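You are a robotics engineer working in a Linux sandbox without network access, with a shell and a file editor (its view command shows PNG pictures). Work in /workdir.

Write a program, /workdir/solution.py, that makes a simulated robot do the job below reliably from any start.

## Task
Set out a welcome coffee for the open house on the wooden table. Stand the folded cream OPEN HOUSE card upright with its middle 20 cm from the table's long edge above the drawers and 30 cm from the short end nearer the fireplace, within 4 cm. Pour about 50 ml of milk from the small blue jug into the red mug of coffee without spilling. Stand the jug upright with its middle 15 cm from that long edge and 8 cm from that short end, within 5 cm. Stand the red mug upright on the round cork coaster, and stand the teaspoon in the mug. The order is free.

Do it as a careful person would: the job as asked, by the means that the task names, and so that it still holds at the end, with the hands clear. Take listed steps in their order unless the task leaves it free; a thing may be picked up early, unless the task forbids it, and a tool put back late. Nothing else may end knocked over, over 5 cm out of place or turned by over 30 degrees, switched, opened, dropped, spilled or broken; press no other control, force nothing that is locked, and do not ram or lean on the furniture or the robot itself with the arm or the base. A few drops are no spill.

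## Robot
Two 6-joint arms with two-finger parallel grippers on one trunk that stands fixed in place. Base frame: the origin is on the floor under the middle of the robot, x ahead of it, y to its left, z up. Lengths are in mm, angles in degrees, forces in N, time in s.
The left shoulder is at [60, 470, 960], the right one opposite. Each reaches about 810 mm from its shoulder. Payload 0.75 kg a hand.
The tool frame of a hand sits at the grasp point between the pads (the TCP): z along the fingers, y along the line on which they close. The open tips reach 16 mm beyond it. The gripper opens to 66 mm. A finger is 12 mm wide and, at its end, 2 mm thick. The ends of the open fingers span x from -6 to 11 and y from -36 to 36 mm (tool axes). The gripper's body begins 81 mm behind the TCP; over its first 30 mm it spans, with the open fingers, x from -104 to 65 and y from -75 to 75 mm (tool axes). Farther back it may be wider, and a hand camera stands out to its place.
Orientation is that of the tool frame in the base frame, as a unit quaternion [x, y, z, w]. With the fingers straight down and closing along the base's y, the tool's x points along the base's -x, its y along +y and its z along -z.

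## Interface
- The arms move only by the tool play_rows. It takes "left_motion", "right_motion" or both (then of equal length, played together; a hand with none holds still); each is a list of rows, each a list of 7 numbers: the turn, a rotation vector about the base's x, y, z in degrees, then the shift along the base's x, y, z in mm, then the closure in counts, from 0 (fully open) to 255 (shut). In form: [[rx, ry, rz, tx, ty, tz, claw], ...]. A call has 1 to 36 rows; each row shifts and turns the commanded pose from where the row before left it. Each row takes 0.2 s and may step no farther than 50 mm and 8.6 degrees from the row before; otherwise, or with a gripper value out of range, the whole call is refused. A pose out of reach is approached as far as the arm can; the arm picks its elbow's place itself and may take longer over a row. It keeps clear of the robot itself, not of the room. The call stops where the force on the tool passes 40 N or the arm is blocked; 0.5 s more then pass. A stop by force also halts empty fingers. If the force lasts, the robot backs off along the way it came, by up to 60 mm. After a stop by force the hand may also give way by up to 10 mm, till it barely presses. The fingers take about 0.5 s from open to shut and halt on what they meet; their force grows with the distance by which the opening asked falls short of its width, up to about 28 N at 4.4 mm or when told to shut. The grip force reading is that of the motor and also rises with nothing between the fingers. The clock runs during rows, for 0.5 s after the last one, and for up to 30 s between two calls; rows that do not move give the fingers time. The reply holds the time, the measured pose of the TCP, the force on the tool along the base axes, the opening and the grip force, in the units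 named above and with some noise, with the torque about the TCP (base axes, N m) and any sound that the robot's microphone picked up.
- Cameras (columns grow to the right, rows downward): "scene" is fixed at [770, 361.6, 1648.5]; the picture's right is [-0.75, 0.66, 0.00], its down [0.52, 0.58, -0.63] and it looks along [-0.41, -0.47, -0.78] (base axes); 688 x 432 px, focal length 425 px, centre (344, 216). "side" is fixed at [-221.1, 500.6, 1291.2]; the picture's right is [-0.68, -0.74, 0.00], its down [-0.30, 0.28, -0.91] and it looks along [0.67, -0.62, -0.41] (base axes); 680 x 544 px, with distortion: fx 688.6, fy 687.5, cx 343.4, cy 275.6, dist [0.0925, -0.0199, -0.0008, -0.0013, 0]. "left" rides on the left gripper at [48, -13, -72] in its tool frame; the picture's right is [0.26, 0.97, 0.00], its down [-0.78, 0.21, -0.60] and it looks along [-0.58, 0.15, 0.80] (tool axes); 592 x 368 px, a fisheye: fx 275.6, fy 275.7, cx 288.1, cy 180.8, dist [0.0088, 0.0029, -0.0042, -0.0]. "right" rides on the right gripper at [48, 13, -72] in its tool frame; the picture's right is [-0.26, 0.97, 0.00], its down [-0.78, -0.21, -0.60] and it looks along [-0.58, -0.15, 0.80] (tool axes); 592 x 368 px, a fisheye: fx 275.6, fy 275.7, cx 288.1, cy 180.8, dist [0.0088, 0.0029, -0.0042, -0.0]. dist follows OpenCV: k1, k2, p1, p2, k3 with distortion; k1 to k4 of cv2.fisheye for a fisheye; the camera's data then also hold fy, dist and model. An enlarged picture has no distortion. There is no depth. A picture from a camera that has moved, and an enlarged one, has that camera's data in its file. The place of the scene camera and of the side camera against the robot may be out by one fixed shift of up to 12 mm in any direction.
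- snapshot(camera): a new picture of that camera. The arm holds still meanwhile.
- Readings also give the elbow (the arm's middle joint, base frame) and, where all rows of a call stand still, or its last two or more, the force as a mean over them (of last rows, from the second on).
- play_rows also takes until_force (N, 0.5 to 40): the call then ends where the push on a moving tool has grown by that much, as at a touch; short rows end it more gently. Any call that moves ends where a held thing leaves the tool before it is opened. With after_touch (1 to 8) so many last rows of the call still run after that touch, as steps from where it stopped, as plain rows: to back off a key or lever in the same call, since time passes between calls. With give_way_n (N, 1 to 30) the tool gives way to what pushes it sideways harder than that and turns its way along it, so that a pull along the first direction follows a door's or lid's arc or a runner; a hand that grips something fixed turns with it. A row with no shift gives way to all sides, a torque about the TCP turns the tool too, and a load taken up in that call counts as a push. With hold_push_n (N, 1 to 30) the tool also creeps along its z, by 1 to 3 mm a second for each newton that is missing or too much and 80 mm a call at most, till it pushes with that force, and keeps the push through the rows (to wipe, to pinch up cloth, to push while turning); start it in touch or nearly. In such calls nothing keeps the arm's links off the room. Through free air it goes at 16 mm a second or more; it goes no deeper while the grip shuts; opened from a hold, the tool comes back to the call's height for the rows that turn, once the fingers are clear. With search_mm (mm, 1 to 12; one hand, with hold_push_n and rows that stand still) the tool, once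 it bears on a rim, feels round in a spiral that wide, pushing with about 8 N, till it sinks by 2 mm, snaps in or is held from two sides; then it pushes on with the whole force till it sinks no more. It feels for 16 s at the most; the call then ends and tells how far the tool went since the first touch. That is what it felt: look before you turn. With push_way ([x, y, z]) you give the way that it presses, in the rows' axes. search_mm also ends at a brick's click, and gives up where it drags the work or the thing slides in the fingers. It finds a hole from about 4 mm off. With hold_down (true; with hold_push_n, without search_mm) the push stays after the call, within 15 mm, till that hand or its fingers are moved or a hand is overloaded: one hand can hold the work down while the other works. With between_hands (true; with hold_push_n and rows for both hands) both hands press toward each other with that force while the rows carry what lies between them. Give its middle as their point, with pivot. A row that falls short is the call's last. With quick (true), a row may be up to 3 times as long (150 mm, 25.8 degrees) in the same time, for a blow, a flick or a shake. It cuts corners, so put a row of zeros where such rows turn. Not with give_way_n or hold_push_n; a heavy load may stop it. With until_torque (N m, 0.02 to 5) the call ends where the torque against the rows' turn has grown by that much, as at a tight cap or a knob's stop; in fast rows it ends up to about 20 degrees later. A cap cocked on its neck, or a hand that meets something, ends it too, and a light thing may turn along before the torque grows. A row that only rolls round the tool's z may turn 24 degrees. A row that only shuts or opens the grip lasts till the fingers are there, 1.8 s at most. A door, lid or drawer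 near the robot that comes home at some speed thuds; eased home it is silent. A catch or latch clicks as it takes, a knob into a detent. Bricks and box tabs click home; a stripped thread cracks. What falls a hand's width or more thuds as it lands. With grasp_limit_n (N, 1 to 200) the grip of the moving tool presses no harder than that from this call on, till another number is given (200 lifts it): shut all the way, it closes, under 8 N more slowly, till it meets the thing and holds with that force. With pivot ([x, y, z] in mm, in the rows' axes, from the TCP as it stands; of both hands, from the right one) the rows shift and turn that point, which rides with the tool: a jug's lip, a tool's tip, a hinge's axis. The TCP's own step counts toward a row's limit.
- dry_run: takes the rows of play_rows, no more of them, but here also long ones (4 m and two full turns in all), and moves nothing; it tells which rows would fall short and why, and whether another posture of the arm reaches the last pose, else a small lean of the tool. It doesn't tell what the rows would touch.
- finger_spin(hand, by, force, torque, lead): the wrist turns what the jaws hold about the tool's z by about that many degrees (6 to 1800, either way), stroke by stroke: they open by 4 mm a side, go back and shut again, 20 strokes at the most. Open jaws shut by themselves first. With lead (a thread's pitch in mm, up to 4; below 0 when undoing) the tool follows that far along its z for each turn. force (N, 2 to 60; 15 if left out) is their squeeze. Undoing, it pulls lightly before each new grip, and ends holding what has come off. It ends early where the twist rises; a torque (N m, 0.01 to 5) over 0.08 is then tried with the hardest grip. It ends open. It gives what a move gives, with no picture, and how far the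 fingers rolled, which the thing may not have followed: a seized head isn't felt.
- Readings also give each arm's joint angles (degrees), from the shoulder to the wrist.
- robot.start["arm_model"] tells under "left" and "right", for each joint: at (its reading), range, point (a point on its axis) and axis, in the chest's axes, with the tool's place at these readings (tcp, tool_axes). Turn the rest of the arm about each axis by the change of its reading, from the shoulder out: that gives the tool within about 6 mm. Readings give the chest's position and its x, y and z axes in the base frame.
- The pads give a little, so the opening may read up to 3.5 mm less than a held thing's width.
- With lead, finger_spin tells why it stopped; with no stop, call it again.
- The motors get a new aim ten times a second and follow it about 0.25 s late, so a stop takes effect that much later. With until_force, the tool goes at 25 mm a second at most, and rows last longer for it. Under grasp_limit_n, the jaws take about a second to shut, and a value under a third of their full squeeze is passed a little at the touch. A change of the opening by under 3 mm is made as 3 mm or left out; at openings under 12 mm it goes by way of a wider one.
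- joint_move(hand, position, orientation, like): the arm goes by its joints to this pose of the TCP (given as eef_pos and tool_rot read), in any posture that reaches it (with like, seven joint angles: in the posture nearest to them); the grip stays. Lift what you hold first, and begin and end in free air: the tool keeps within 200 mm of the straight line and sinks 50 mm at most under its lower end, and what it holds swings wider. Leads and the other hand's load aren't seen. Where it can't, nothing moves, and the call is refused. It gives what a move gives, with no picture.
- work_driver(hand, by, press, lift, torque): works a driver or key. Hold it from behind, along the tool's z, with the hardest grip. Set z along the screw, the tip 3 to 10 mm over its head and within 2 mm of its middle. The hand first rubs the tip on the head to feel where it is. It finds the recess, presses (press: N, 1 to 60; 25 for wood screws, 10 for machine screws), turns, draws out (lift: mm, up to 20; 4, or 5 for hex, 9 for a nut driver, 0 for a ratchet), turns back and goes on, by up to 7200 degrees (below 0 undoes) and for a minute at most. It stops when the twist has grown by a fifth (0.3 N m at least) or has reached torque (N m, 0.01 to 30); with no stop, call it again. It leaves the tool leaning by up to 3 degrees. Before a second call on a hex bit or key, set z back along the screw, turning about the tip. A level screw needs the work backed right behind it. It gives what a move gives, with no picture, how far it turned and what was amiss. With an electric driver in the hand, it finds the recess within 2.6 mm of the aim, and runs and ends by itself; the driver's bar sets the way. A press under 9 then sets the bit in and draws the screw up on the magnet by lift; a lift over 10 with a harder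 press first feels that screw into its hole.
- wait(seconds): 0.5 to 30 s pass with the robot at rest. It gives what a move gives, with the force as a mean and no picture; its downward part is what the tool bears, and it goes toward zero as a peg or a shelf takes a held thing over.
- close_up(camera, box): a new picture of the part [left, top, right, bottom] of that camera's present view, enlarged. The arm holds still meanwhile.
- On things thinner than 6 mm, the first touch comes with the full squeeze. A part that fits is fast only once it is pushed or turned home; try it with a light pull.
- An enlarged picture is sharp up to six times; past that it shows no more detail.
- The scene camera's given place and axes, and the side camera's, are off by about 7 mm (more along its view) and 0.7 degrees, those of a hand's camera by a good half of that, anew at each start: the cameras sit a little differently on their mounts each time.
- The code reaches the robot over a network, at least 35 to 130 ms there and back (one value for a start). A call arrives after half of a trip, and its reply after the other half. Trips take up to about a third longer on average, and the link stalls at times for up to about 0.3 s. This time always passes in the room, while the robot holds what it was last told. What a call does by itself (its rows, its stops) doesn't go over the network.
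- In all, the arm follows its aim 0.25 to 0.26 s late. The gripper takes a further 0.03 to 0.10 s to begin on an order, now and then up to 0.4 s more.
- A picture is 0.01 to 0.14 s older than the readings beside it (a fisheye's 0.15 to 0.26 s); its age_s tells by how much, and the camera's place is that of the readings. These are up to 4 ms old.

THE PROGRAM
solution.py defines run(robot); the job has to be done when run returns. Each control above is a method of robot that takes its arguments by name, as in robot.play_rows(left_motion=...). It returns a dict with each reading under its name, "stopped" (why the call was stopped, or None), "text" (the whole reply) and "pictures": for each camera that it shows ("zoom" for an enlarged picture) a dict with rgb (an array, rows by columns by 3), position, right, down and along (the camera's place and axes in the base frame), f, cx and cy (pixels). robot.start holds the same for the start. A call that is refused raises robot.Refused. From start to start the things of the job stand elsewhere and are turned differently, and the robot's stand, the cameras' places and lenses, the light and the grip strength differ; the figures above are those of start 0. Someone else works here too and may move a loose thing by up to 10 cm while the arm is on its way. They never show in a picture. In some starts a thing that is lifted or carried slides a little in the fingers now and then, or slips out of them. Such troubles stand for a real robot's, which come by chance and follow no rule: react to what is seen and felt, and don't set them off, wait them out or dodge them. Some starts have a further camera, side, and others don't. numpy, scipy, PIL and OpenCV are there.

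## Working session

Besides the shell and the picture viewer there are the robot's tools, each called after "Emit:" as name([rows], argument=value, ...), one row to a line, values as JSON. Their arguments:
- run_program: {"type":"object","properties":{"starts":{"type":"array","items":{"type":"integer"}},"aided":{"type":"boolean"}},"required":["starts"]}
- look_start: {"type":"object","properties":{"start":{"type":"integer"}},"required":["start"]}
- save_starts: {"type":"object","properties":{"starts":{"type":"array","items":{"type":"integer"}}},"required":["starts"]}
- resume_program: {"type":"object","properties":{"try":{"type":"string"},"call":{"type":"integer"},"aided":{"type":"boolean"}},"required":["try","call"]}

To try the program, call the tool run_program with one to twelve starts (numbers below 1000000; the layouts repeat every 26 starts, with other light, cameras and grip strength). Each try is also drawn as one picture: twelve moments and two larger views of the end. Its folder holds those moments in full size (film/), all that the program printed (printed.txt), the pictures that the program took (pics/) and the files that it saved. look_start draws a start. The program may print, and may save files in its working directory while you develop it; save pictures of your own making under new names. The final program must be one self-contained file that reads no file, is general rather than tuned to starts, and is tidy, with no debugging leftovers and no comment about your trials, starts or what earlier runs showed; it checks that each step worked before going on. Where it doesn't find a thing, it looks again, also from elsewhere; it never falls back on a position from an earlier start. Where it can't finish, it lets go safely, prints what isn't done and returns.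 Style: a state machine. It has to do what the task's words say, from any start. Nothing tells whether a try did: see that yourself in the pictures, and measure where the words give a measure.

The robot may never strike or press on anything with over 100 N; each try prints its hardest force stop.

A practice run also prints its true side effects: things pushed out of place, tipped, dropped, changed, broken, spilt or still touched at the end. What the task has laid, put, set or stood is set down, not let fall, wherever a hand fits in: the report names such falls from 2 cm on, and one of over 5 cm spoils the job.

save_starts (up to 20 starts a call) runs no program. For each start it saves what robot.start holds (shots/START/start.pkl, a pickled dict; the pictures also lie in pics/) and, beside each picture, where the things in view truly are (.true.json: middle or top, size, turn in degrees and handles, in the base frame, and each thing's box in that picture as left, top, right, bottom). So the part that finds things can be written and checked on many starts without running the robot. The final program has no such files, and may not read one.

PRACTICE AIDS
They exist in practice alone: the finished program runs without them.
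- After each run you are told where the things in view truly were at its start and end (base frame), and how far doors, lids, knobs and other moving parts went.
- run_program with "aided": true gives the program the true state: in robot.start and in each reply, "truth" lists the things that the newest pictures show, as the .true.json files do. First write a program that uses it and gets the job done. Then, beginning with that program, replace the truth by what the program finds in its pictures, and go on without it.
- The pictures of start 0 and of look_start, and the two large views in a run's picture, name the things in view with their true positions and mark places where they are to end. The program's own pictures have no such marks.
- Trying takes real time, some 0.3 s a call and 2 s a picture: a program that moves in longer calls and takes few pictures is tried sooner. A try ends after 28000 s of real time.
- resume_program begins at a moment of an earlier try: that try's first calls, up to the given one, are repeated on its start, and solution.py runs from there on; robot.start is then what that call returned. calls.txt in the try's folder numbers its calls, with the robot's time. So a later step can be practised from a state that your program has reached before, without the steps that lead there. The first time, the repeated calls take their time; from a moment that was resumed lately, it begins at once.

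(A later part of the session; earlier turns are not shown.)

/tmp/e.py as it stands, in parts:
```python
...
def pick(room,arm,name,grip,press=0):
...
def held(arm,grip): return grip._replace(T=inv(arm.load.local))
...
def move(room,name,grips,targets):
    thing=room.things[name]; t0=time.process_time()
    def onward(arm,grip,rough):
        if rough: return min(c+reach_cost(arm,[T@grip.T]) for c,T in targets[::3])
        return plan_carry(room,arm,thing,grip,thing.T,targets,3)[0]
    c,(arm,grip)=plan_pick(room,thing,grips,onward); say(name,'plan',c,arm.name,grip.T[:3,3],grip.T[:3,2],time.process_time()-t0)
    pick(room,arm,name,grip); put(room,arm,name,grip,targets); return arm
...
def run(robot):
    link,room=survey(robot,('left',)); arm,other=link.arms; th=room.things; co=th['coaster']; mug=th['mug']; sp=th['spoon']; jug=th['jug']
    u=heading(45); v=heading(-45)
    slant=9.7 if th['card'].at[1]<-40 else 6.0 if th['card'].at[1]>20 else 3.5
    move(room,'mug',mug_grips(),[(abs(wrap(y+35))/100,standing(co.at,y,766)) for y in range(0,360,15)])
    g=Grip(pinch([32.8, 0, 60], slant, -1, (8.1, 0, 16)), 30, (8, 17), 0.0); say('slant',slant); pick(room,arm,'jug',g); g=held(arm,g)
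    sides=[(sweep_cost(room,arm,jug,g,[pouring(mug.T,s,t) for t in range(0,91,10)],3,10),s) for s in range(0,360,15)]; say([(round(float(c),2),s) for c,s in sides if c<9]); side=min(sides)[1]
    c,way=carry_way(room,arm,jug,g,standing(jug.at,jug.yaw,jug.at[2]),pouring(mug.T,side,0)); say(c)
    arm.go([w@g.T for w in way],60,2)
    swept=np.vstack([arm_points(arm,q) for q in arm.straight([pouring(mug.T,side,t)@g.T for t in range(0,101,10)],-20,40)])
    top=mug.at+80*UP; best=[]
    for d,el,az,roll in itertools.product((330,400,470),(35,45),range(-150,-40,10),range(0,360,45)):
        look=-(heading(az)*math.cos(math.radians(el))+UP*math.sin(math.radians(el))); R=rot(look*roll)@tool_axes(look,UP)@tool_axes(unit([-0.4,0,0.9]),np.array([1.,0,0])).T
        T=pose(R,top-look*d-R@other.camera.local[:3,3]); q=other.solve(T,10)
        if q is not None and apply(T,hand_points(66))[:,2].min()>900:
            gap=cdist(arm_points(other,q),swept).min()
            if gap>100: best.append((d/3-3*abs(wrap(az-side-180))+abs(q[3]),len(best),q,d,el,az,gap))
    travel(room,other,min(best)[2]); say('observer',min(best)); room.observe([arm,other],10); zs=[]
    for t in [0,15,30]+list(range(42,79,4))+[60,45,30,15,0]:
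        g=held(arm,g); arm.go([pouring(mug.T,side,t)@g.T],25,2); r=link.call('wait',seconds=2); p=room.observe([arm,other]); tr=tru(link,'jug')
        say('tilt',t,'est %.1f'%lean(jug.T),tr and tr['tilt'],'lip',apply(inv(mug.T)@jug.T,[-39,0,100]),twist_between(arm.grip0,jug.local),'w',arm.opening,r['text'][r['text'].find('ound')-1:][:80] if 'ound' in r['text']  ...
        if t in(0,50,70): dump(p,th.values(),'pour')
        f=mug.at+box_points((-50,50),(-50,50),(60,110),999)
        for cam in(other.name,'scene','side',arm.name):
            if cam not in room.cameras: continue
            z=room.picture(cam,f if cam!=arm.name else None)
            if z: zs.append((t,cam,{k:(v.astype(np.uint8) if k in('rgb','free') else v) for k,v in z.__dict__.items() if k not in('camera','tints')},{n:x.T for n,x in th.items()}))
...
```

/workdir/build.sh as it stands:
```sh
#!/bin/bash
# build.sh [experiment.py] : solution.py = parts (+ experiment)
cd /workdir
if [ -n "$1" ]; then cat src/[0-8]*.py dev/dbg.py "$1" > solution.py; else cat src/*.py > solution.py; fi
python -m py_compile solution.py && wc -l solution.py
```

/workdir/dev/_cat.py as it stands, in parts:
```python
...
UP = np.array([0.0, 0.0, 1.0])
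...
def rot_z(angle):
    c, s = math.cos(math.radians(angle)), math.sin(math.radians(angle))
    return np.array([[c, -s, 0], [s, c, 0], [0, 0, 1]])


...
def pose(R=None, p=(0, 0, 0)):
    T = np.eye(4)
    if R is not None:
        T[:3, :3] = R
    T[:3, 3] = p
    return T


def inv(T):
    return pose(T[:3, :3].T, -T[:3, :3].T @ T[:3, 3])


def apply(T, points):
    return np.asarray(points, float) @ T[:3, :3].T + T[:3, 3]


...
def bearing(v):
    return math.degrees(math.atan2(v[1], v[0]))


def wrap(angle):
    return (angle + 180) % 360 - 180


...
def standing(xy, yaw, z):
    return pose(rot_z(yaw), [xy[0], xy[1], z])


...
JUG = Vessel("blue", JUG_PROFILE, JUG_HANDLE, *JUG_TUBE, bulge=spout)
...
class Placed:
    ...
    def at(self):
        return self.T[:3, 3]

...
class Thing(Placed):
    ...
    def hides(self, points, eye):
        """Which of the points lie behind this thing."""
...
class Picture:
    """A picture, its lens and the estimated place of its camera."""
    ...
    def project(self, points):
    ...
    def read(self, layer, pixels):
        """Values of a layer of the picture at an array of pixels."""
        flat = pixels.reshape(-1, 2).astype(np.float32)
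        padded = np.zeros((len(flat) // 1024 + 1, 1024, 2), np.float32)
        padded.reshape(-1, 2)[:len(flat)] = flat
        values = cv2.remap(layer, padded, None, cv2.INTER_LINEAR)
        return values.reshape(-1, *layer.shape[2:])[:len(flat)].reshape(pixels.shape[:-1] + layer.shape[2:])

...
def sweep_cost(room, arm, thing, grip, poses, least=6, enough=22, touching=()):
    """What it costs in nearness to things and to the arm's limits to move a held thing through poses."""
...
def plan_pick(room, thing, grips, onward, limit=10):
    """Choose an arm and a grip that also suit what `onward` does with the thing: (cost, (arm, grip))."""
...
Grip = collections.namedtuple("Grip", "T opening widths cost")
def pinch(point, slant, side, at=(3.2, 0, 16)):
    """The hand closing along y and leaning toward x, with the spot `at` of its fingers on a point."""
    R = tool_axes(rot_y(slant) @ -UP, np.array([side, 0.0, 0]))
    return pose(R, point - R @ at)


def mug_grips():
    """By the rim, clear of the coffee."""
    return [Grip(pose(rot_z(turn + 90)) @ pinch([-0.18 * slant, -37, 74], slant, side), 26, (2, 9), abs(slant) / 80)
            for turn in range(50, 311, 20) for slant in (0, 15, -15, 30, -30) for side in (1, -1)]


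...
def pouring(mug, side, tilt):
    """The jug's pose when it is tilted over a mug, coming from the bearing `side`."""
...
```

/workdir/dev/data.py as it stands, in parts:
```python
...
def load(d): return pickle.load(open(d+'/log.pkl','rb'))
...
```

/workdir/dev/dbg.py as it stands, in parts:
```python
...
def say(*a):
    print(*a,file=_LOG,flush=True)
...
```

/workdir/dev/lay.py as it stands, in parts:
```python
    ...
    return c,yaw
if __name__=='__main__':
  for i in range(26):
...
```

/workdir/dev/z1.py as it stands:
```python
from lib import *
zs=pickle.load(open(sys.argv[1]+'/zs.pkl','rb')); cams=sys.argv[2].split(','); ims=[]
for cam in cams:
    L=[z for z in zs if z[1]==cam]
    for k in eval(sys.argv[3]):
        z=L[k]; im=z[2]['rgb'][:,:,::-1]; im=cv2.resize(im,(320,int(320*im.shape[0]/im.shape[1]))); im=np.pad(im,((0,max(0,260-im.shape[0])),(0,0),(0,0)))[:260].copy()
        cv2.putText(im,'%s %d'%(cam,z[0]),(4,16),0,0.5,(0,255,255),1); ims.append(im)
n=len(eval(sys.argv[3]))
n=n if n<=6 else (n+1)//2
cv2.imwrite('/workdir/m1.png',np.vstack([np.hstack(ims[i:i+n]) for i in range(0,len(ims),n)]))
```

View /workdir/m1.png

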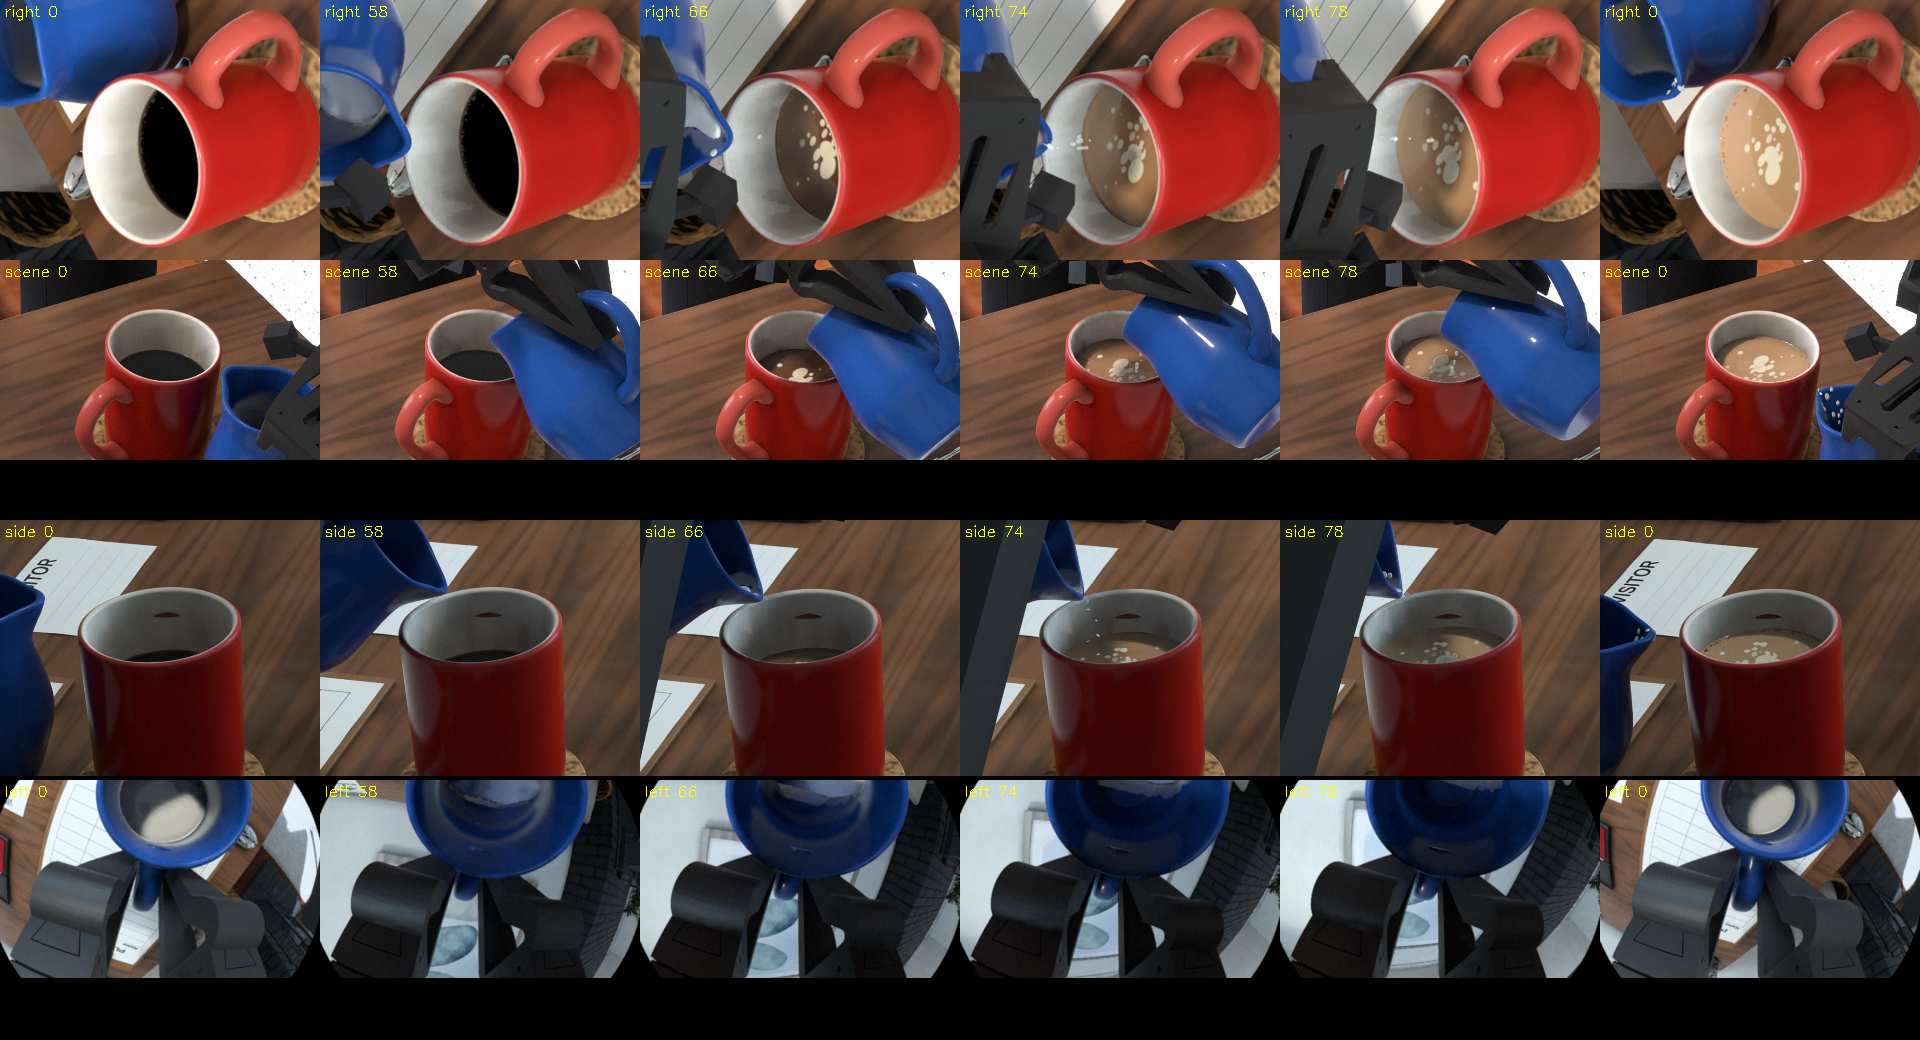

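```bash
cd /workdir
cd dev; python - <<'E'
s=open('e7.py').read()
a=s.index("    slant=9.7 if"); b=s.index("    sides=[")
s=s[:a]+'''    kind=0 if th['card'].at[1]<-40 else 1 if th['card'].at[1]>20 else 2
    move(room,'mug',mug_grips(),[(abs(wrap(y+35))/100,standing(co.at,y,766)) for y in range(0,360,15)])
    def rim(turn,slant,side): return Grip(pose(rot_z(turn + 90)) @ pinch([-0.18 * slant, -28.3, 74], slant, side), 26, (2, 9), 0)
    G=[[rim(t,0,s) for t in(40,-40) for s in(1,-1)],[rim(t,-20*np.sign(t),s) for t in(40,-40) for s in(1,-1)],[Grip(pinch([29.8, 0, 60], 4, -1, (8.1, 0, 16)), 30, (8, 17), 0.0)]][kind]
    def onward(a,g,rough): return 0 if rough else min(sweep_cost(room,a,jug,g,[pouring(mug.T,s,t) for t in range(0,91,15)],3,10) for s in range(0,360,15))
    c,(arm,g)=plan_pick(room,jug,G,onward); say('slant',kind,c,g.T); pick(room,arm,'jug',g); g=held(arm,g)
'''+s[b:]
s=s.replace("[0,15,30]+list(range(42,79,4))+[60,45,30,15,0]","[0,30,45]+list(range(54,79,4))+[45,30,15,0]")
open('e8.py','w').write(s)
E
cd ..; cat dev/common.py dev/e8.py > /tmp/e.py; ./build.sh /tmp/e.py
cat > dev/lev.py <<'E'
from lib import *
def pic_of(d):
    p=Picture.__new__(Picture); p.__dict__.update(d); p.rgb=p.rgb.astype(np.float32); p.free=p.free.astype(np.float32); p.tints={}; return p
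def profile(p,mugT,blockers,R=35.5):
    levels=np.arange(35,91,0.25); eye=apply(inv(mugT),p.eye)
    a=np.radians(bearing(eye)+180+np.linspace(-65,65,41))
    ring=np.stack([R*np.cos(a),R*np.sin(a),0*a],-1)
    pts=ring[None]+levels[:,None,None]*UP
    mouth=pts+(eye-pts)*((95-pts[...,2])/(eye[2]-pts[...,2]))[...,None]
    W=apply(mugT,pts); px=p.project(W)
    seen=(np.hypot(mouth[...,0],mouth[...,1])<R-1)&(p.read(p.free,px)>0.99)
    for b in blockers: seen[::8]&=~b.hides(W[::8].reshape(-1,3),p.eye).reshape(-1,41)
    seen&=np.repeat(seen[::8],8,0)[:len(seen)]
    col=np.log(p.read(p.rgb,px)+20); k=4
    step=np.linalg.norm(col[2*k:]-col[:-2*k],axis=-1); ok=seen[2*k:]&seen[:-2*k]
    step=np.where(ok,step,np.nan); import warnings; warnings.simplefilter('ignore')
    sc=np.where(ok.sum(1)>=8,np.nanmedian(step,1),0)
    i=sc.argmax(); w=np.maximum(sc-0.6*sc[i],0)*(abs(np.arange(len(sc))-i)<8)
    L=levels[k:-k]; second=sc[abs(L-L[i])>3].max()
    return (w@L)/max(w.sum(),1e-9),sc[i],second,ok[i].sum()
if __name__=='__main__':
  for run in sys.argv[1:]:
    zs=pickle.load(open(run+'/zs.pkl','rb')); print(run); last=None
    for t,cam,d,T in zs:
        if cam=='left': print(); continue
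        if cam=='right': print('%2d'%t,end=' ')
        print(cam,'%.1f %.2f/%.2f n%2d |'%profile(pic_of(d),T['mug'],[Thing(JUG,T['jug'])]),end=' ')
E
cd dev; OMP_NUM_THREADS=1 python lev.py ../runs/014_start{5,2,12}
```

```text
1517 solution.py
../runs/014_start5
 0 right 56.2 1.46/0.57 n37 | scene 58.6 1.29/0.14 n33 | side 58.9 1.40/0.07 n13 | 
15 right 56.4 1.44/0.37 n37 | scene 58.6 1.23/0.13 n32 | side 58.8 1.34/0.07 n13 | 
30 right 57.2 1.48/0.93 n37 | scene 58.6 1.16/0.19 n27 | side 58.7 1.38/0.08 n13 | 
42 right 57.1 1.45/1.04 n37 | scene 58.6 1.18/0.14 n27 | side 58.7 1.30/0.07 n13 | 
46 right 56.9 1.44/0.82 n37 | scene 58.6 1.13/0.15 n24 | side 58.7 1.33/0.07 n13 | 
50 right 56.7 1.43/0.71 n37 | scene 58.6 1.10/0.16 n22 | side 58.7 1.25/0.08 n13 | 
54 right 56.1 1.47/0.35 n35 | scene 58.6 1.10/0.15 n22 | side 58.7 1.26/0.08 n13 | 
58 right 55.7 1.25/0.24 n37 | scene 58.6 1.06/0.18 n22 | side 58.6 1.18/0.10 n11 | 
62 right 55.7 1.26/0.35 n35 | scene 58.7 1.00/0.16 n22 | side 82.0 0.08/0.07 n15 | 
66 right 60.3 0.78/0.12 n39 | scene 60.8 0.87/0.16 n22 | side 77.0 0.10/0.09 n 8 | 
70 right 66.6 0.84/0.82 n41 | scene 63.3 1.40/0.84 n24 | side 0.0 0.00/0.00 n 0 | 
74 right 70.4 0.73/0.18 n15 | scene 70.3 0.68/0.20 n20 | side 0.0 0.00/0.00 n 0 | 
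78 right 73.9 0.25/0.11 n 8 | scene 73.7 0.57/0.27 n20 | side 0.0 0.00/0.00 n 0 | 
60 right 72.4 0.30/0.14 n41 | scene 72.8 0.58/0.36 n24 | side 67.1 0.72/0.38 n11 | 
45 right 72.2 0.26/0.11 n41 | scene 72.6 0.56/0.34 n27 | side 70.2 0.38/0.27 n31 | 
30 right 72.0 0.23/0.14 n41 | scene 72.5 0.60/0.36 n30 | side 70.2 0.37/0.34 n31 | 
15 right 72.1 0.22/0.13 n41 | scene 72.7 0.60/0.35 n19 | side 70.2 0.37/0.25 n31 | 
 0 right 72.3 0.21/0.13 n41 | scene 72.6 0.38/0.31 n41 | side 70.3 0.35/0.14 n31 | 
../runs/014_start2
 0 right 56.6 1.84/0.27 n23 | scene 58.2 1.20/0.28 n41 | side 79.8 0.07/0.05 n31 | 
15 right 56.4 1.78/0.27 n23 | scene 58.4 1.22/0.30 n41 | side 81.5 0.06/0.05 n31 | 
30 right 56.3 1.83/0.24 n23 | scene 58.2 1.20/0.30 n41 | side 81.3 0.06/0.05 n29 | 
42 right 56.3 1.87/0.34 n23 | scene 57.9 1.22/0.21 n29 | side 78.2 0.07/0.07 n28 | 
46 right 56.4 1.86/0.29 n23 | scene 57.6 1.12/0.19 n20 | side 79.9 0.06/0.05 n27 | 
50 right 56.5 1.83/0.29 n21 | scene 57.3 1.01/0.12 n15 | side 79.5 0.06/0.05 n27 | 
54 right 56.5 1.78/0.23 n21 | scene 57.1 0.91/0.20 n11 | side 76.0 0.07/0.06 n24 | 
58 right 56.3 1.52/0.12 n21 | scene 51.4 0.72/0.04 n11 | side 85.1 0.07/0.06 n30 | 
62 right 62.0 1.63/0.21 n29 | scene 56.9 0.31/0.16 n 8 | side 78.3 0.07/0.07 n29 | 
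66 right 51.0 0.94/0.60 n11 | scene 71.7 0.32/0.26 n10 | side 79.2 0.09/0.07 n29 | 
70 right 50.6 0.46/0.45 n11 | scene 78.2 0.33/0.15 n 8 | side 74.1 0.65/0.08 n19 | 
74 right 76.8 0.49/0.38 n41 | scene 77.4 0.35/0.06 n 9 | side 77.7 0.50/0.22 n25 | 
78 right 80.0 1.09/0.46 n41 | scene 74.2 0.13/0.08 n 9 | side 80.6 0.58/0.52 n31 | 
60 right 79.6 1.13/0.47 n41 | scene 41.0 0.17/0.09 n14 | side 72.2 0.89/0.57 n13 | 
45 right 79.2 1.14/0.54 n41 | scene 76.9 0.60/0.51 n12 | side 72.2 0.85/0.53 n13 | 
30 right 78.9 1.21/0.53 n41 | scene 80.2 0.90/0.60 n28 | side 79.1 1.07/0.82 n29 | 
15 right 78.8 1.21/0.53 n41 | scene 80.6 0.84/0.38 n41 | side 79.3 1.08/0.86 n29 | 
 0 right 79.2 1.18/0.55 n41 | scene 80.4 0.81/0.36 n41 | side 79.3 1.12/0.89 n29 | 
../runs/014_start12
 0 right 58.0 1.84/0.33 n27 | scene 58.4 1.17/0.30 n41 | side 58.8 1.40/0.12 n23 | 
15 right 57.6 1.93/0.40 n25 | scene 58.2 1.17/0.28 n41 | side 58.9 1.37/0.08 n23 | 
30 right 57.4 1.89/0.36 n25 | scene 58.2 1.15/0.29 n41 | side 59.0 1.40/0.08 n23 | 
42 right 57.8 1.90/0.40 n27 | scene 58.2 1.15/0.29 n41 | side 59.0 1.41/0.12 n23 | 
46 right 57.8 1.86/0.34 n25 | scene 58.2 1.10/0.30 n41 | side 59.0 1.41/0.09 n23 | 
50 right 58.2 1.86/0.47 n27 | scene 58.1 1.11/0.26 n41 | side 59.1 1.39/0.09 n23 | 
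54 right 58.2 1.79/0.30 n27 | scene 58.4 0.94/0.23 n10 | side 59.0 1.39/0.10 n23 | 
58 right 58.0 1.60/0.15 n27 | scene 0.0 0.00/0.00 n 0 | side 59.1 0.94/0.10 n23 | 
62 right 63.4 0.72/0.25 n31 | scene 0.0 0.00/0.00 n 0 | side 63.2 0.42/0.18 n27 | 
66 right 49.0 0.64/0.39 n11 | scene 0.0 0.00/0.00 n 0 | side 51.1 0.95/0.50 n 9 | 
70 right 71.7 0.34/0.25 n37 | scene 0.0 0.00/0.00 n 0 | side 71.3 0.34/0.15 n35 | 
74 right 75.0 0.28/0.22 n41 | scene 0.0 0.00/0.00 n 0 | side 74.5 0.34/0.18 n39 | 
78 right 61.0 0.30/0.30 n29 | scene 0.0 0.00/0.00 n 0 | side 77.9 0.30/0.15 n41 | 
60 right 50.9 0.29/0.26 n15 | scene 0.0 0.00/0.00 n 0 | side 77.7 0.35/0.25 n41 | 
45 right 50.8 0.31/0.26 n15 | scene 61.8 0.11/0.05 n 8 | side 77.5 0.41/0.30 n41 | 
30 right 50.6 0.32/0.24 n15 | scene 77.4 0.50/0.28 n41 | side 77.4 0.42/0.35 n41 | 
15 right 50.3 0.26/0.19 n15 | scene 77.3 0.47/0.28 n41 | side 77.5 0.39/0.33 n41 | 
 0 right 51.0 0.18/0.18 n15 | scene 77.5 0.45/0.27 n41 | side 77.5 0.39/0.32 n41 | 
```

Emit:
run_program(starts=[5,2,12], aided=true)

```text
start 5: the program ran to its end; ended at 362 s after 367 calls; force stops 0; side effects: none; picture: runs/015_start5/film.png
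truly, at the start (base frame, mm): open house sign middle [533.0, -60.0, 788.0], turned 23.0 degrees; milk jug middle [310.0, 197.0, 810.0], turned 45.0 degrees; mug middle [392.0, 75.0, 807.0], turned -48.0 degrees; coaster top [453.0, 198.0, 766.0], turned 45.0 degrees; teaspoon middle [431.0, 304.0, 767.0], turned 135.0 degrees; coaster middle [453.0, 198.0, 763.0], turned 45.0 degrees
truly, at the end (base frame, mm): open house sign middle [533.0, -60.0, 788.0], turned 23.0 degrees; milk jug middle [358.0, 252.0, 810.0], turned 45.0 degrees; mug middle [468.0, 189.0, 813.0], turned -30.0 degrees; coaster top [453.0, 197.0, 766.0], turned 45.0 degrees; teaspoon middle [431.0, 304.0, 767.0], turned 135.0 degrees; coffee mug top [452.0, 198.0, 773.0], turned -30.0 degrees; coaster middle [453.0, 197.0, 763.0], turned 45.0 degrees; sign-in sheet middle [603.0, 377.0, 763.0], its own corners [[428.0, 355.0, 763.0], [581.0, 202.0, 764.0], [779.0, 399.0, 764.0], [626.0, 552.0, 764.0]], 100% lying open; clipboard middle [615.0, 389.0, 769.0], turned 45.0 degrees; visitor card middle [700.0, 148.0, 760.0], its own corners [[628.0, 166.0, 760.0], [718.0, 77.0, 760.0], [772.0, 130.0, 760.0], [682.0, 220.0, 760.0]], 100% lying open; ink pad middle [788.0, 223.0, 766.0], turned 45.0 degrees; left table drawer middle [672.0, 36.0, 654.0], slid to 0.0 (shut 0.0, open 330.0)
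truly, parts that move: clipboard clip turns from -6 (shut) to 28 (open) degrees: -4.5 at the start, -4.5 to -4.5 on the way, -4.5 at the end; left table drawer slides from 0 (shut) to 330 (open) mm: 0 at the start, 0 to 0 on the way, 0 at the end; red zero key slides from 0 (shut) to 6 (open) mm: -0 at the start, -0 to -0 on the way, -0 at the end; count key slides from 0 (shut) to 6 (open) mm: -0 at the start, -0 to -0 on the way, -0 at the end; ones wheel turns from -10 (shut) to 334 (open) degrees: -0 at the start, -0 to -0 on the way, -0 at the end; tens wheel turns from -10 (shut) to 334 (open) degrees: -0 at the start, -0 to -0 on the way, -0 at the end; ink pad lid turns from 0 (shut) to 178 (open) degrees: 178 at the start, 178 to 178 on the way, 178 at the end

start 2: the program ran to its end; ended at 389 s after 378 calls; force stops 0; side effects: none; picture: runs/015_start2/film.png
truly, at the start (base frame, mm): open house sign middle [468.0, 35.0, 788.0], turned 46.0 degrees; milk jug middle [345.0, 232.0, 810.0], turned 45.0 degrees; mug middle [401.0, 114.0, 807.0], turned 52.0 degrees; coaster top [488.0, 233.0, 766.0], turned 45.0 degrees; teaspoon middle [467.0, 339.0, 767.0], turned 135.0 degrees; coffee mug top [390.0, 100.0, 767.0], turned 52.0 degrees; coaster middle [488.0, 233.0, 763.0], turned 45.0 degrees
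truly, at the end (base frame, mm): open house sign middle [468.0, 35.0, 788.0], turned 46.0 degrees; milk jug middle [393.0, 291.0, 810.0], turned 60.0 degrees; mug middle [501.0, 225.0, 813.0], turned -30.0 degrees; coaster top [489.0, 233.0, 766.0], turned 45.0 degrees; teaspoon middle [467.0, 339.0, 767.0], turned 135.0 degrees; coffee mug top [485.0, 234.0, 773.0], turned -30.0 degrees; coaster middle [489.0, 233.0, 763.0], turned 45.0 degrees; sign-in sheet middle [639.0, 413.0, 763.0], its own corners [[464.0, 391.0, 763.0], [616.0, 238.0, 764.0], [814.0, 435.0, 764.0], [661.0, 588.0, 764.0]], 100% lying open; clipboard middle [651.0, 424.0, 769.0], turned 45.0 degrees; visitor card middle [735.0, 184.0, 760.0], its own corners [[664.0, 202.0, 760.0], [753.0, 112.0, 760.0], [807.0, 166.0, 760.0], [717.0, 255.0, 760.0]], 100% lying open; red zero key middle [833.0, 42.0, 783.0], slid to -0.0 (shut 0.0, open 6.0); count key middle [856.0, 19.0, 783.0], slid to -0.0 (shut 0.0, open 6.0); clipboard clip middle [740.0, 514.0, 775.0], turned to -4.5 degrees (shut -6.0, open 28.0); pen middle [831.0, 131.0, 765.0], turned 49.0 degrees; tens wheel middle [872.0, 63.0, 792.0], turned to -0.0 degrees (shut -10.0, open 334.0); visitor counter middle [864.0, 44.0, 785.0], turned 45.0 degrees
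truly, parts that move: clipboard clip turns from -6 (shut) to 28 (open) degrees: -4.5 at the start, -4.5 to -4.5 on the way, -4.5 at the end; left table drawer slides from 0 (shut) to 330 (open) mm: 0 at the start, 0 to 0 on the way, 0 at the end; red zero key slides from 0 (shut) to 6 (open) mm: -0 at the start, -0 to -0 on the way, -0 at the end; count key slides from 0 (shut) to 6 (open) mm: -0 at the start, -0 to -0 on the way, -0 at the end; ink pad lid turns from 0 (shut) to 178 (open) degrees: 178 at the start, 178 to 178 on the way, 178 at the end; tens wheel turns from -10 (shut) to 334 (open) degrees: -0 at the start, -0 to -0 on the way, -0 at the end

start 12: the program ran to its end; ended at 380 s after 377 calls; force stops 0; side effects: none; picture: runs/015_start12/film.png
truly, at the start (base frame, mm): open house sign middle [482.0, -13.0, 788.0], turned -67.0 degrees; milk jug middle [310.0, 197.0, 810.0], turned 45.0 degrees; mug middle [366.0, 90.0, 807.0], turned -166.0 degrees; coaster top [453.0, 198.0, 766.0], turned 45.0 degrees; teaspoon middle [431.0, 304.0, 767.0], turned 135.0 degrees; coffee mug top [383.0, 95.0, 767.0], turned -166.0 degrees; coaster middle [453.0, 198.0, 763.0], turned 45.0 degrees
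truly, at the end (base frame, mm): open house sign middle [482.0, -13.0, 788.0], turned -67.0 degrees; milk jug middle [356.0, 256.0, 810.0], turned 61.0 degrees; mug middle [468.0, 188.0, 813.0], turned -28.0 degrees; coaster top [452.0, 198.0, 766.0], turned 45.0 degrees; teaspoon middle [431.0, 304.0, 767.0], turned 135.0 degrees; coffee mug top [452.0, 197.0, 773.0], turned -28.0 degrees; coaster middle [452.0, 198.0, 763.0], turned 45.0 degrees; sign-in sheet middle [603.0, 377.0, 763.0], its own corners [[428.0, 355.0, 763.0], [581.0, 202.0, 764.0], [779.0, 399.0, 764.0], [626.0, 552.0, 764.0]], 100% lying open; clipboard middle [615.0, 389.0, 769.0], turned 45.0 degrees; visitor card middle [700.0, 148.0, 760.0], its own corners [[628.0, 166.0, 760.0], [718.0, 77.0, 760.0], [772.0, 130.0, 760.0], [682.0, 220.0, 760.0]], 100% lying open; clipboard clip middle [705.0, 478.0, 775.0], turned to -4.5 degrees (shut -6.0, open 28.0); red zero key middle [798.0, 7.0, 783.0], slid to -0.0 (shut 0.0, open 6.0); count key middle [821.0, -16.0, 783.0], slid to -0.0 (shut 0.0, open 6.0); pen middle [796.0, 95.0, 765.0], turned 49.0 degrees; visitor counter middle [829.0, 9.0, 785.0], turned 45.0 degrees; ones wheel middle [848.0, 17.0, 792.0], turned to -0.0 degrees (shut -10.0, open 334.0)
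truly, parts that move: clipboard clip turns from -6 (shut) to 28 (open) degrees: -4.5 at the start, -4.5 to -4.5 on the way, -4.5 at the end; left table drawer slides from 0 (shut) to 330 (open) mm: 0 at the start, 0 to 0 on the way, 0 at the end; red zero key slides from 0 (shut) to 6 (open) mm: -0 at the start, -0 to -0 on the way, -0 at the end; count key slides from 0 (shut) to 6 (open) mm: -0 at the start, -0 to -0 on the way, -0 at the end; ink pad lid turns from 0 (shut) to 178 (open) degrees: 178 at the start, 178 to 178 on the way, 178 at the end; ones wheel turns from -10 (shut) to 334 (open) degrees: -0 at the start, -0 to -0 on the way, -0 at the end
```

```bash
cd /workdir/runs; for s in 5 2 12; do echo == $s; sed -n '/^slant/,$p' 015_start$s/log.txt | grep -v "^\[{" | cut -c1-200; done; cd ../dev; python z1.py ../runs/014_start12 right,side "[7,8,9,10,11,12]"; cp ../m1.png ../m2.png;  python z1.py ../runs/015_start5 right,scene,side,left "[0,4,6,8,9,13]"
```

```text
== 5
slant 0 0.22466520842437696 [[  0.6   0.8   0.   19.6]
 [  0.8  -0.6   0.  -20.6]
 [  0.    0.   -1.   90. ]
 [  0.    0.    0.    1. ]]
   open w 26.0 est lean 0.2 z 760.1 true (0, [760.0, 860.0], [310.0, 197.0, 810.0], 45.0) grip  slack [ 0.1  0.   0.1  0.  -0.3 -0.2]
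   off [ 0.2  0.  -0.1 -0.6 -0.3  0.3] q [ 47.9  18.6 107.1  -0.3  54.4 -37.1]
   shut w 4.6 est lean 0.4 z 759.9 true (0, [760.0, 861.0], [310.0, 196.0, 810.0], 46.0) grip [ 0.   0.3 -0.9 -0.3  0.1 -0.3] slack [-0.  -0.   0.1  0.  -0.2  0.3]
   up w 4.6 est lean 1.0 z 781.4 true (2, [779.0, 883.0], [308.0, 196.0, 831.0], 46.0) grip [ 1.  -0.2 -1.  -0.8 -1.1 -1. ] slack [-0.1  0.  -0.  -0.  -0.4  0.2]
[(0.46, 0), (0.21, 15), (0.21, 30), (0.21, 45), (0.26, 60), (1.03, 75), (0.41, 225), (0.25, 240), (0.93, 255)]
1.1475792242201321
observer (np.float64(-4.2333679572017395), 11, array([  36.7,   28.2,   62.1,   27.4,   58.5, -108. ]), 400, 35, -80, np.float64(110.87223861091252))
tilt 0 est 0.2 0 lip [ 14.2  52.4 111.3] [ 1.5  0.1 -1.2 -0.8 -1.9 -0.9] w 4.6 
tilt 30 est 30.2 30 lip [  4.   18.2 130.8] [ 1.6  0.6 -1.2 -0.2 -2.2 -0.7] w 4.6 
tilt 45 est 44.3 44 lip [  5.3  15.8 115.9] [ 1.9  0.3 -1.5 -0.7 -2.3 -1.2] w 4.6 
tilt 54 est 53.7 53 lip [  6.   14.  113.2] [ 2.  -0.  -1.6 -1.2 -2.6 -1.2] w 4.6 
tilt 58 est 57.8 57 lip [  4.   15.2 111. ] [ 2.4 -0.2 -1.5 -1.4 -3.1 -1.3] w 4.6 
tilt 62 est 61.9 61 lip [  5.1  17.  109.8] [ 2.2 -0.1 -1.7 -1.4 -2.8 -1.1] w 4.6 
tilt 66 est 66.2 66 lip [  4.7  16.2 109.6] [ 2.3 -0.1 -1.6 -1.3 -3.  -1.2] w 4.6 
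tilt 70 est 69.7 69 lip [  3.4  15.7 109.3] [ 2.5 -0.2 -1.5 -1.5 -3.3 -1.2] w 4.6 
tilt 74 est 73.9 74 lip [  6.   16.1 110.2] [ 2.7 -0.3 -1.6 -1.7 -3.6 -1.5] w 4.6 
tilt 78 est 78.2 78 lip [  3.6  16.5 108.9] [ 2.9 -0.4 -1.5 -1.7 -3.7 -1.5] w 4.6 
tilt 45 est 44.7 45 lip [  2.9  19.2 113.8] [ 2.5 -0.6 -1.2 -1.7 -3.  -1.4] w 4.6 
tilt 30 est 30.4 30 lip [  4.   18.2 133.7] [ 2.3 -0.5 -1.1 -1.4 -2.9 -1.1] w 4.6 
tilt 15 est 15.4 15 lip [ 10.1  35.2 124.7] [ 1.8 -0.6 -1.2 -1.8 -2.2 -0.9] w 4.6 
tilt 0 est 0.4 0 lip [ 15.2  52.5 114. ] [ 1.6 -0.7 -1.  -1.8 -2.1 -1. ] w 4.6 
carry 0.8513533507890121 [array([522.2, 255.4, 795. ]), array([424.3, 334.3, 795. ]), array([347.9, 234.4, 795. ])]
   over w 4.6 est lean 0.1 z 794.4 true (0, [794.0, 894.0], [359.0, 253.0, 844.0], 45.0) grip [ 1.6 -0.7 -1.1 -1.7 -1.8 -1.1] slack [-0.1 -0.3  0.1  0.5 -0.2  0.4]
   down w 4.6 est lean 0.4 z 760.4 true (1, [759.0, 861.0], [359.0, 252.0, 810.0], 45.0) grip [ 2.  -0.5 -0.9 -1.3 -2.3 -1.4] slack [-0.2 -0.1 -0.  -0.  -0.5  0.4]
   off w 25.5 est lean 0.0 z 760.1 true (0, [760.0, 860.0], [358.0, 252.0, 810.0], 45.0) grip  slack [ 0.2 -0.  -0.   0.1  0.3  0.3]
   miss [-1.  -1.   0.1]
== 2
slant 1 0.22507560283200853 [[  0.6   0.8  -0.2  20.9]
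 [  0.7  -0.6  -0.3 -19.1]
 [ -0.3   0.   -0.9  90.1]
 [  0.    0.    0.    1. ]]
   open w 25.9 est lean 0.1 z 760.0 true (0, [760.0, 860.0], [345.0, 232.0, 810.0], 45.0) grip  slack [ 0.   0.1 -0.   0.9  0.1 -0.1]
   off [-0.1  0.1 -0.3  0.2  1.1  0.1] q [ 31.5  12.6 119.6  26.5  38.6 -73.6]
   shut w 5.0 est lean 2.5 z 761.1 true (2, [757.0, 863.0], [346.0, 232.0, 810.0], 47.0) grip [ 1.8 -0.5 -2.4 -0.8 -0.4 -1.4] slack [ 0.1  0.3 -0.1  0.5 -0.2  0.6]
   up w 5.0 est lean 2.5 z 780.3 true (3, [777.0, 883.0], [348.0, 231.0, 830.0], 47.0) grip [ 2.1 -0.5 -2.8 -1.  -1.2 -1.3] slack [ 0.   0.2 -0.1  0.4 -0.3  0.4]
[(0.3, 15), (0.21, 30), (0.21, 45), (0.21, 60), (0.21, 75), (0.25, 90), (0.47, 240), (0.44, 255)]
1.041694659787084
observer (np.float64(37.35806145429076), 12, array([  38. ,   44.7,   33. ,   24. ,   69.2, -100.6]), 400, 35, -80, np.float64(124.63728598811079))
tilt 0 est 0.2 0 lip [  1.8  55.2 115. ] [-0.1 -5.7 -2.5 -7.8  1.9  2.8] w 4.7 
tilt 30 est 29.6 30 lip [ -1.3  18.5 133.1] [ 0.2 -5.8 -2.8 -8.   1.5  2.5] w 4.7 
tilt 45 est 45.0 45 lip [  0.4  16.8 113.6] [ 0.2 -5.4 -2.8 -7.5  1.4  2.3] w 4.7 
tilt 54 est 53.4 53 lip [  1.7  16.4 111.9] [ 0.5 -5.3 -3.  -7.9  0.8  2.5] w 4.7 
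tilt 58 est 57.8 58 lip [ -0.6  16.7 110.1] [ 0.6 -5.6 -3.1 -8.3  0.8  2.3] w 4.7 
tilt 62 est 61.4 61 lip [ -0.1  15.5 109.4] [ 0.7 -5.8 -3.  -8.5  0.7  2.3] w 4.7 
tilt 66 est 65.8 66 lip [  0.5  16.7 109.4] [ 0.8 -5.9 -3.1 -8.7  0.6  2.4] w 4.7 
tilt 70 est 70.0 70 lip [  1.1  16.  110.5] [ 0.8 -5.9 -2.9 -8.5  0.7  2.4] w 4.7 
tilt 74 est 74.0 74 lip [ -0.4  16.6 110.4] [ 0.8 -6.1 -2.9 -8.6  0.8  2.2] w 4.7 
tilt 78 est 76.0 76 lip [ -1.1  15.8 110.3] [  0.9  -9.4  -2.4 -13.2   0.7   3.9] w 4.7 
tilt 45 est 45.6 45 lip [  0.6  18.5 114.7] [  0.5  -9.4  -2.  -12.8   1.5   3.8] w 4.7 
tilt 30 est 29.9 30 lip [  1.4  20.8 134.6] [  0.2 -10.2  -1.7 -13.9   1.8   4.3] w 4.7 
tilt 15 est 15.2 15 lip [ -1.1  34.7 122.2] [  0.  -10.1  -1.7 -13.9   2.1   4.5] w 4.7 
tilt 0 est 0.1 0 lip [  0.3  54.8 112.5] [ -0.2 -10.3  -1.5 -13.9   2.4   4.4] w 4.7 
carry 0.7273961582640117 [array([534.2, 317.9, 795. ]), array([447.5, 341.6, 795. ]), array([383.8, 278.2, 795. ])]
   over w 4.7 est lean 0.4 z 794.8 true (0, [794.0, 895.0], [391.0, 291.0, 844.0], 60.0) grip [ -0.2 -10.   -1.6 -13.7   2.5   4.8] slack [-0.2 -0.  -0.1  0.4  0.1 -0.5]
   down w 4.7 est lean 0.5 z 760.6 true (0, [760.0, 860.0], [393.0, 291.0, 810.0], 60.0) grip [  0.6 -10.1  -1.7 -13.7   1.6   3.9] slack [-0.3  0.1  0.   0.  -0.4 -0.4]
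   off w 25.6 est lean 0.0 z 760.1 true (0, [760.0, 860.0], [393.0, 291.0, 810.0], 60.0) grip  slack [ 0.1  0.  -0.1  0.2  0.1 -0.4]
   miss [ 0.7 -0.3  0.1]
== 12
slant 2 0.22305612886841952 [[-1.   0.  -0.1 39. ]
 [ 0.   1.   0.   0. ]
 [ 0.1  0.  -1.  75.4]
 [ 0.   0.   0.   1. ]]
   open w 30.7 est lean 0.1 z 760.0 true (0, [760.0, 860.0], [310.0, 197.0, 810.0], 45.0) grip  slack [-0.1 -0.   0.   0.3  0.2  0.4]
   off [ 0.2  0.3 -0.1  0.3 -0.2  0.4] q [ 43.   16.8 113.7   5.3  50.2  84.3]
   shut w 12.6 est lean 0.9 z 760.0 true (0, [760.0, 860.0], [307.0, 194.0, 810.0], 44.0) grip [-0.5  0.4  0.6  4.3  0.8  0.3] slack [-0.4  0.1  0.   0.1 -0.1  0.3]
   up w 12.4 est lean 4.6 z 777.5 true (5, [774.0, 884.0], [310.0, 196.0, 829.0], 45.0) grip [-0.2 -4.7  0.  -2.6  0.3  2.3] slack [-0.3  0.1  0.1 -0.4 -0.5  0.1]
[(1.19, 15), (0.22, 30), (0.21, 45), (0.21, 60), (0.61, 75), (0.99, 210), (0.25, 225), (0.25, 240), (0.25, 255), (0.48, 270)]
0.9430787289394605
observer (np.float64(14.52728805786317), 6, array([  33.3,   44.7,   33.4,   31.2,   75.7, -114. ]), 400, 35, -70, np.float64(134.71023545747045))
tilt 0 est 0.9 1 lip [  2.9  53.1 112.2] [  0.5 -15.9   1.1 -15.4  -0.9   5. ] w 9.7 
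tilt 30 est 33.9 34 lip [  0.9  15.8 127.5] [  1.  -19.3   0.3 -16.   -2.1   5.4] w 6.8 
tilt 45 est 44.7 45 lip [  2.1  19.1 115.9] [  1.  -19.2   0.2 -15.6  -2.1   5.3] w 6.8 
tilt 54 est 54.3 54 lip [  0.   17.5 110. ] [  0.4 -19.3  -0.  -15.8  -1.    5.7] w 6.8 
tilt 58 est 57.8 58 lip [  2.3  16.5 111.7] [ -0.1 -19.2  -0.1 -15.9  -0.3   5.7] w 6.7 
tilt 62 est 62.2 62 lip [ -2.   18.  107.8] [ -0.2 -19.5   0.2 -16.4  -0.2   5.7] w 6.7 
tilt 66 est 66.3 67 lip [  1.3  17.2 108.7] [  0.1 -19.5   0.1 -16.5  -0.5   5.9] w 6.7 
tilt 70 est 70.1 70 lip [ -0.6  17.7 109. ] [  0.1 -19.4   0.  -16.2  -0.5   5.7] w 6.7 
tilt 74 est 74.1 74 lip [  0.6  17.1 110.7] [  0.2 -19.4  -0.1 -16.1  -0.7   5.6] w 6.7 
tilt 78 est 78.0 78 lip [  0.6  17.6 109.1] [  0.4 -19.4   0.1 -16.1  -1.    5.7] w 6.7 
tilt 45 est 44.9 45 lip [  1.9  19.6 113.9] [  0.7 -19.2  -0.3 -15.7  -1.3   5.4] w 6.7 
tilt 30 est 30.4 30 lip [  0.8  20.4 132.7] [  1.2 -19.5  -0.4 -16.   -2.    5.4] w 6.7 
tilt 15 est 15.6 15 lip [  1.7  37.1 123.7] [  1.3 -20.1   0.2 -17.1  -1.8   5.7] w 6.7 
tilt 0 est 1.1 1 lip [  3.6  53.6 115. ] [  0.5 -19.8   0.2 -16.8  -1.2   5.4] w 6.7 
carry 0.84742586343407 [array([495. , 271.9, 795. ]), array([408.8, 298.5, 795. ]), array([342.5, 237.4, 795. ])]
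   over w 6.7 est lean 0.1 z 794.6 true (0, [794.0, 895.0], [354.0, 257.0, 845.0], 60.0) grip [ -0.2 -19.6   0.3 -16.3  -0.4   5.6] slack [-0.  -0.1 -0.1  0.4  0.4  0.7]
   down w 6.6 est lean 0.2 z 760.1 true (0, [760.0, 860.0], [356.0, 256.0, 810.0], 61.0) grip [ -0.9 -19.8   0.4 -16.6   0.7   5.4] slack [ 0.2  0.  -0.1  0.5 -0.1  0.1]
   off w 29.6 est lean 0.0 z 760.0 true (0, [760.0, 860.0], [356.0, 256.0, 810.0], 61.0) grip  slack [ 0.  -0.  -0.1  0.3  0.2  0.2]
   miss [ 1.1 -0.4  0. ]
```

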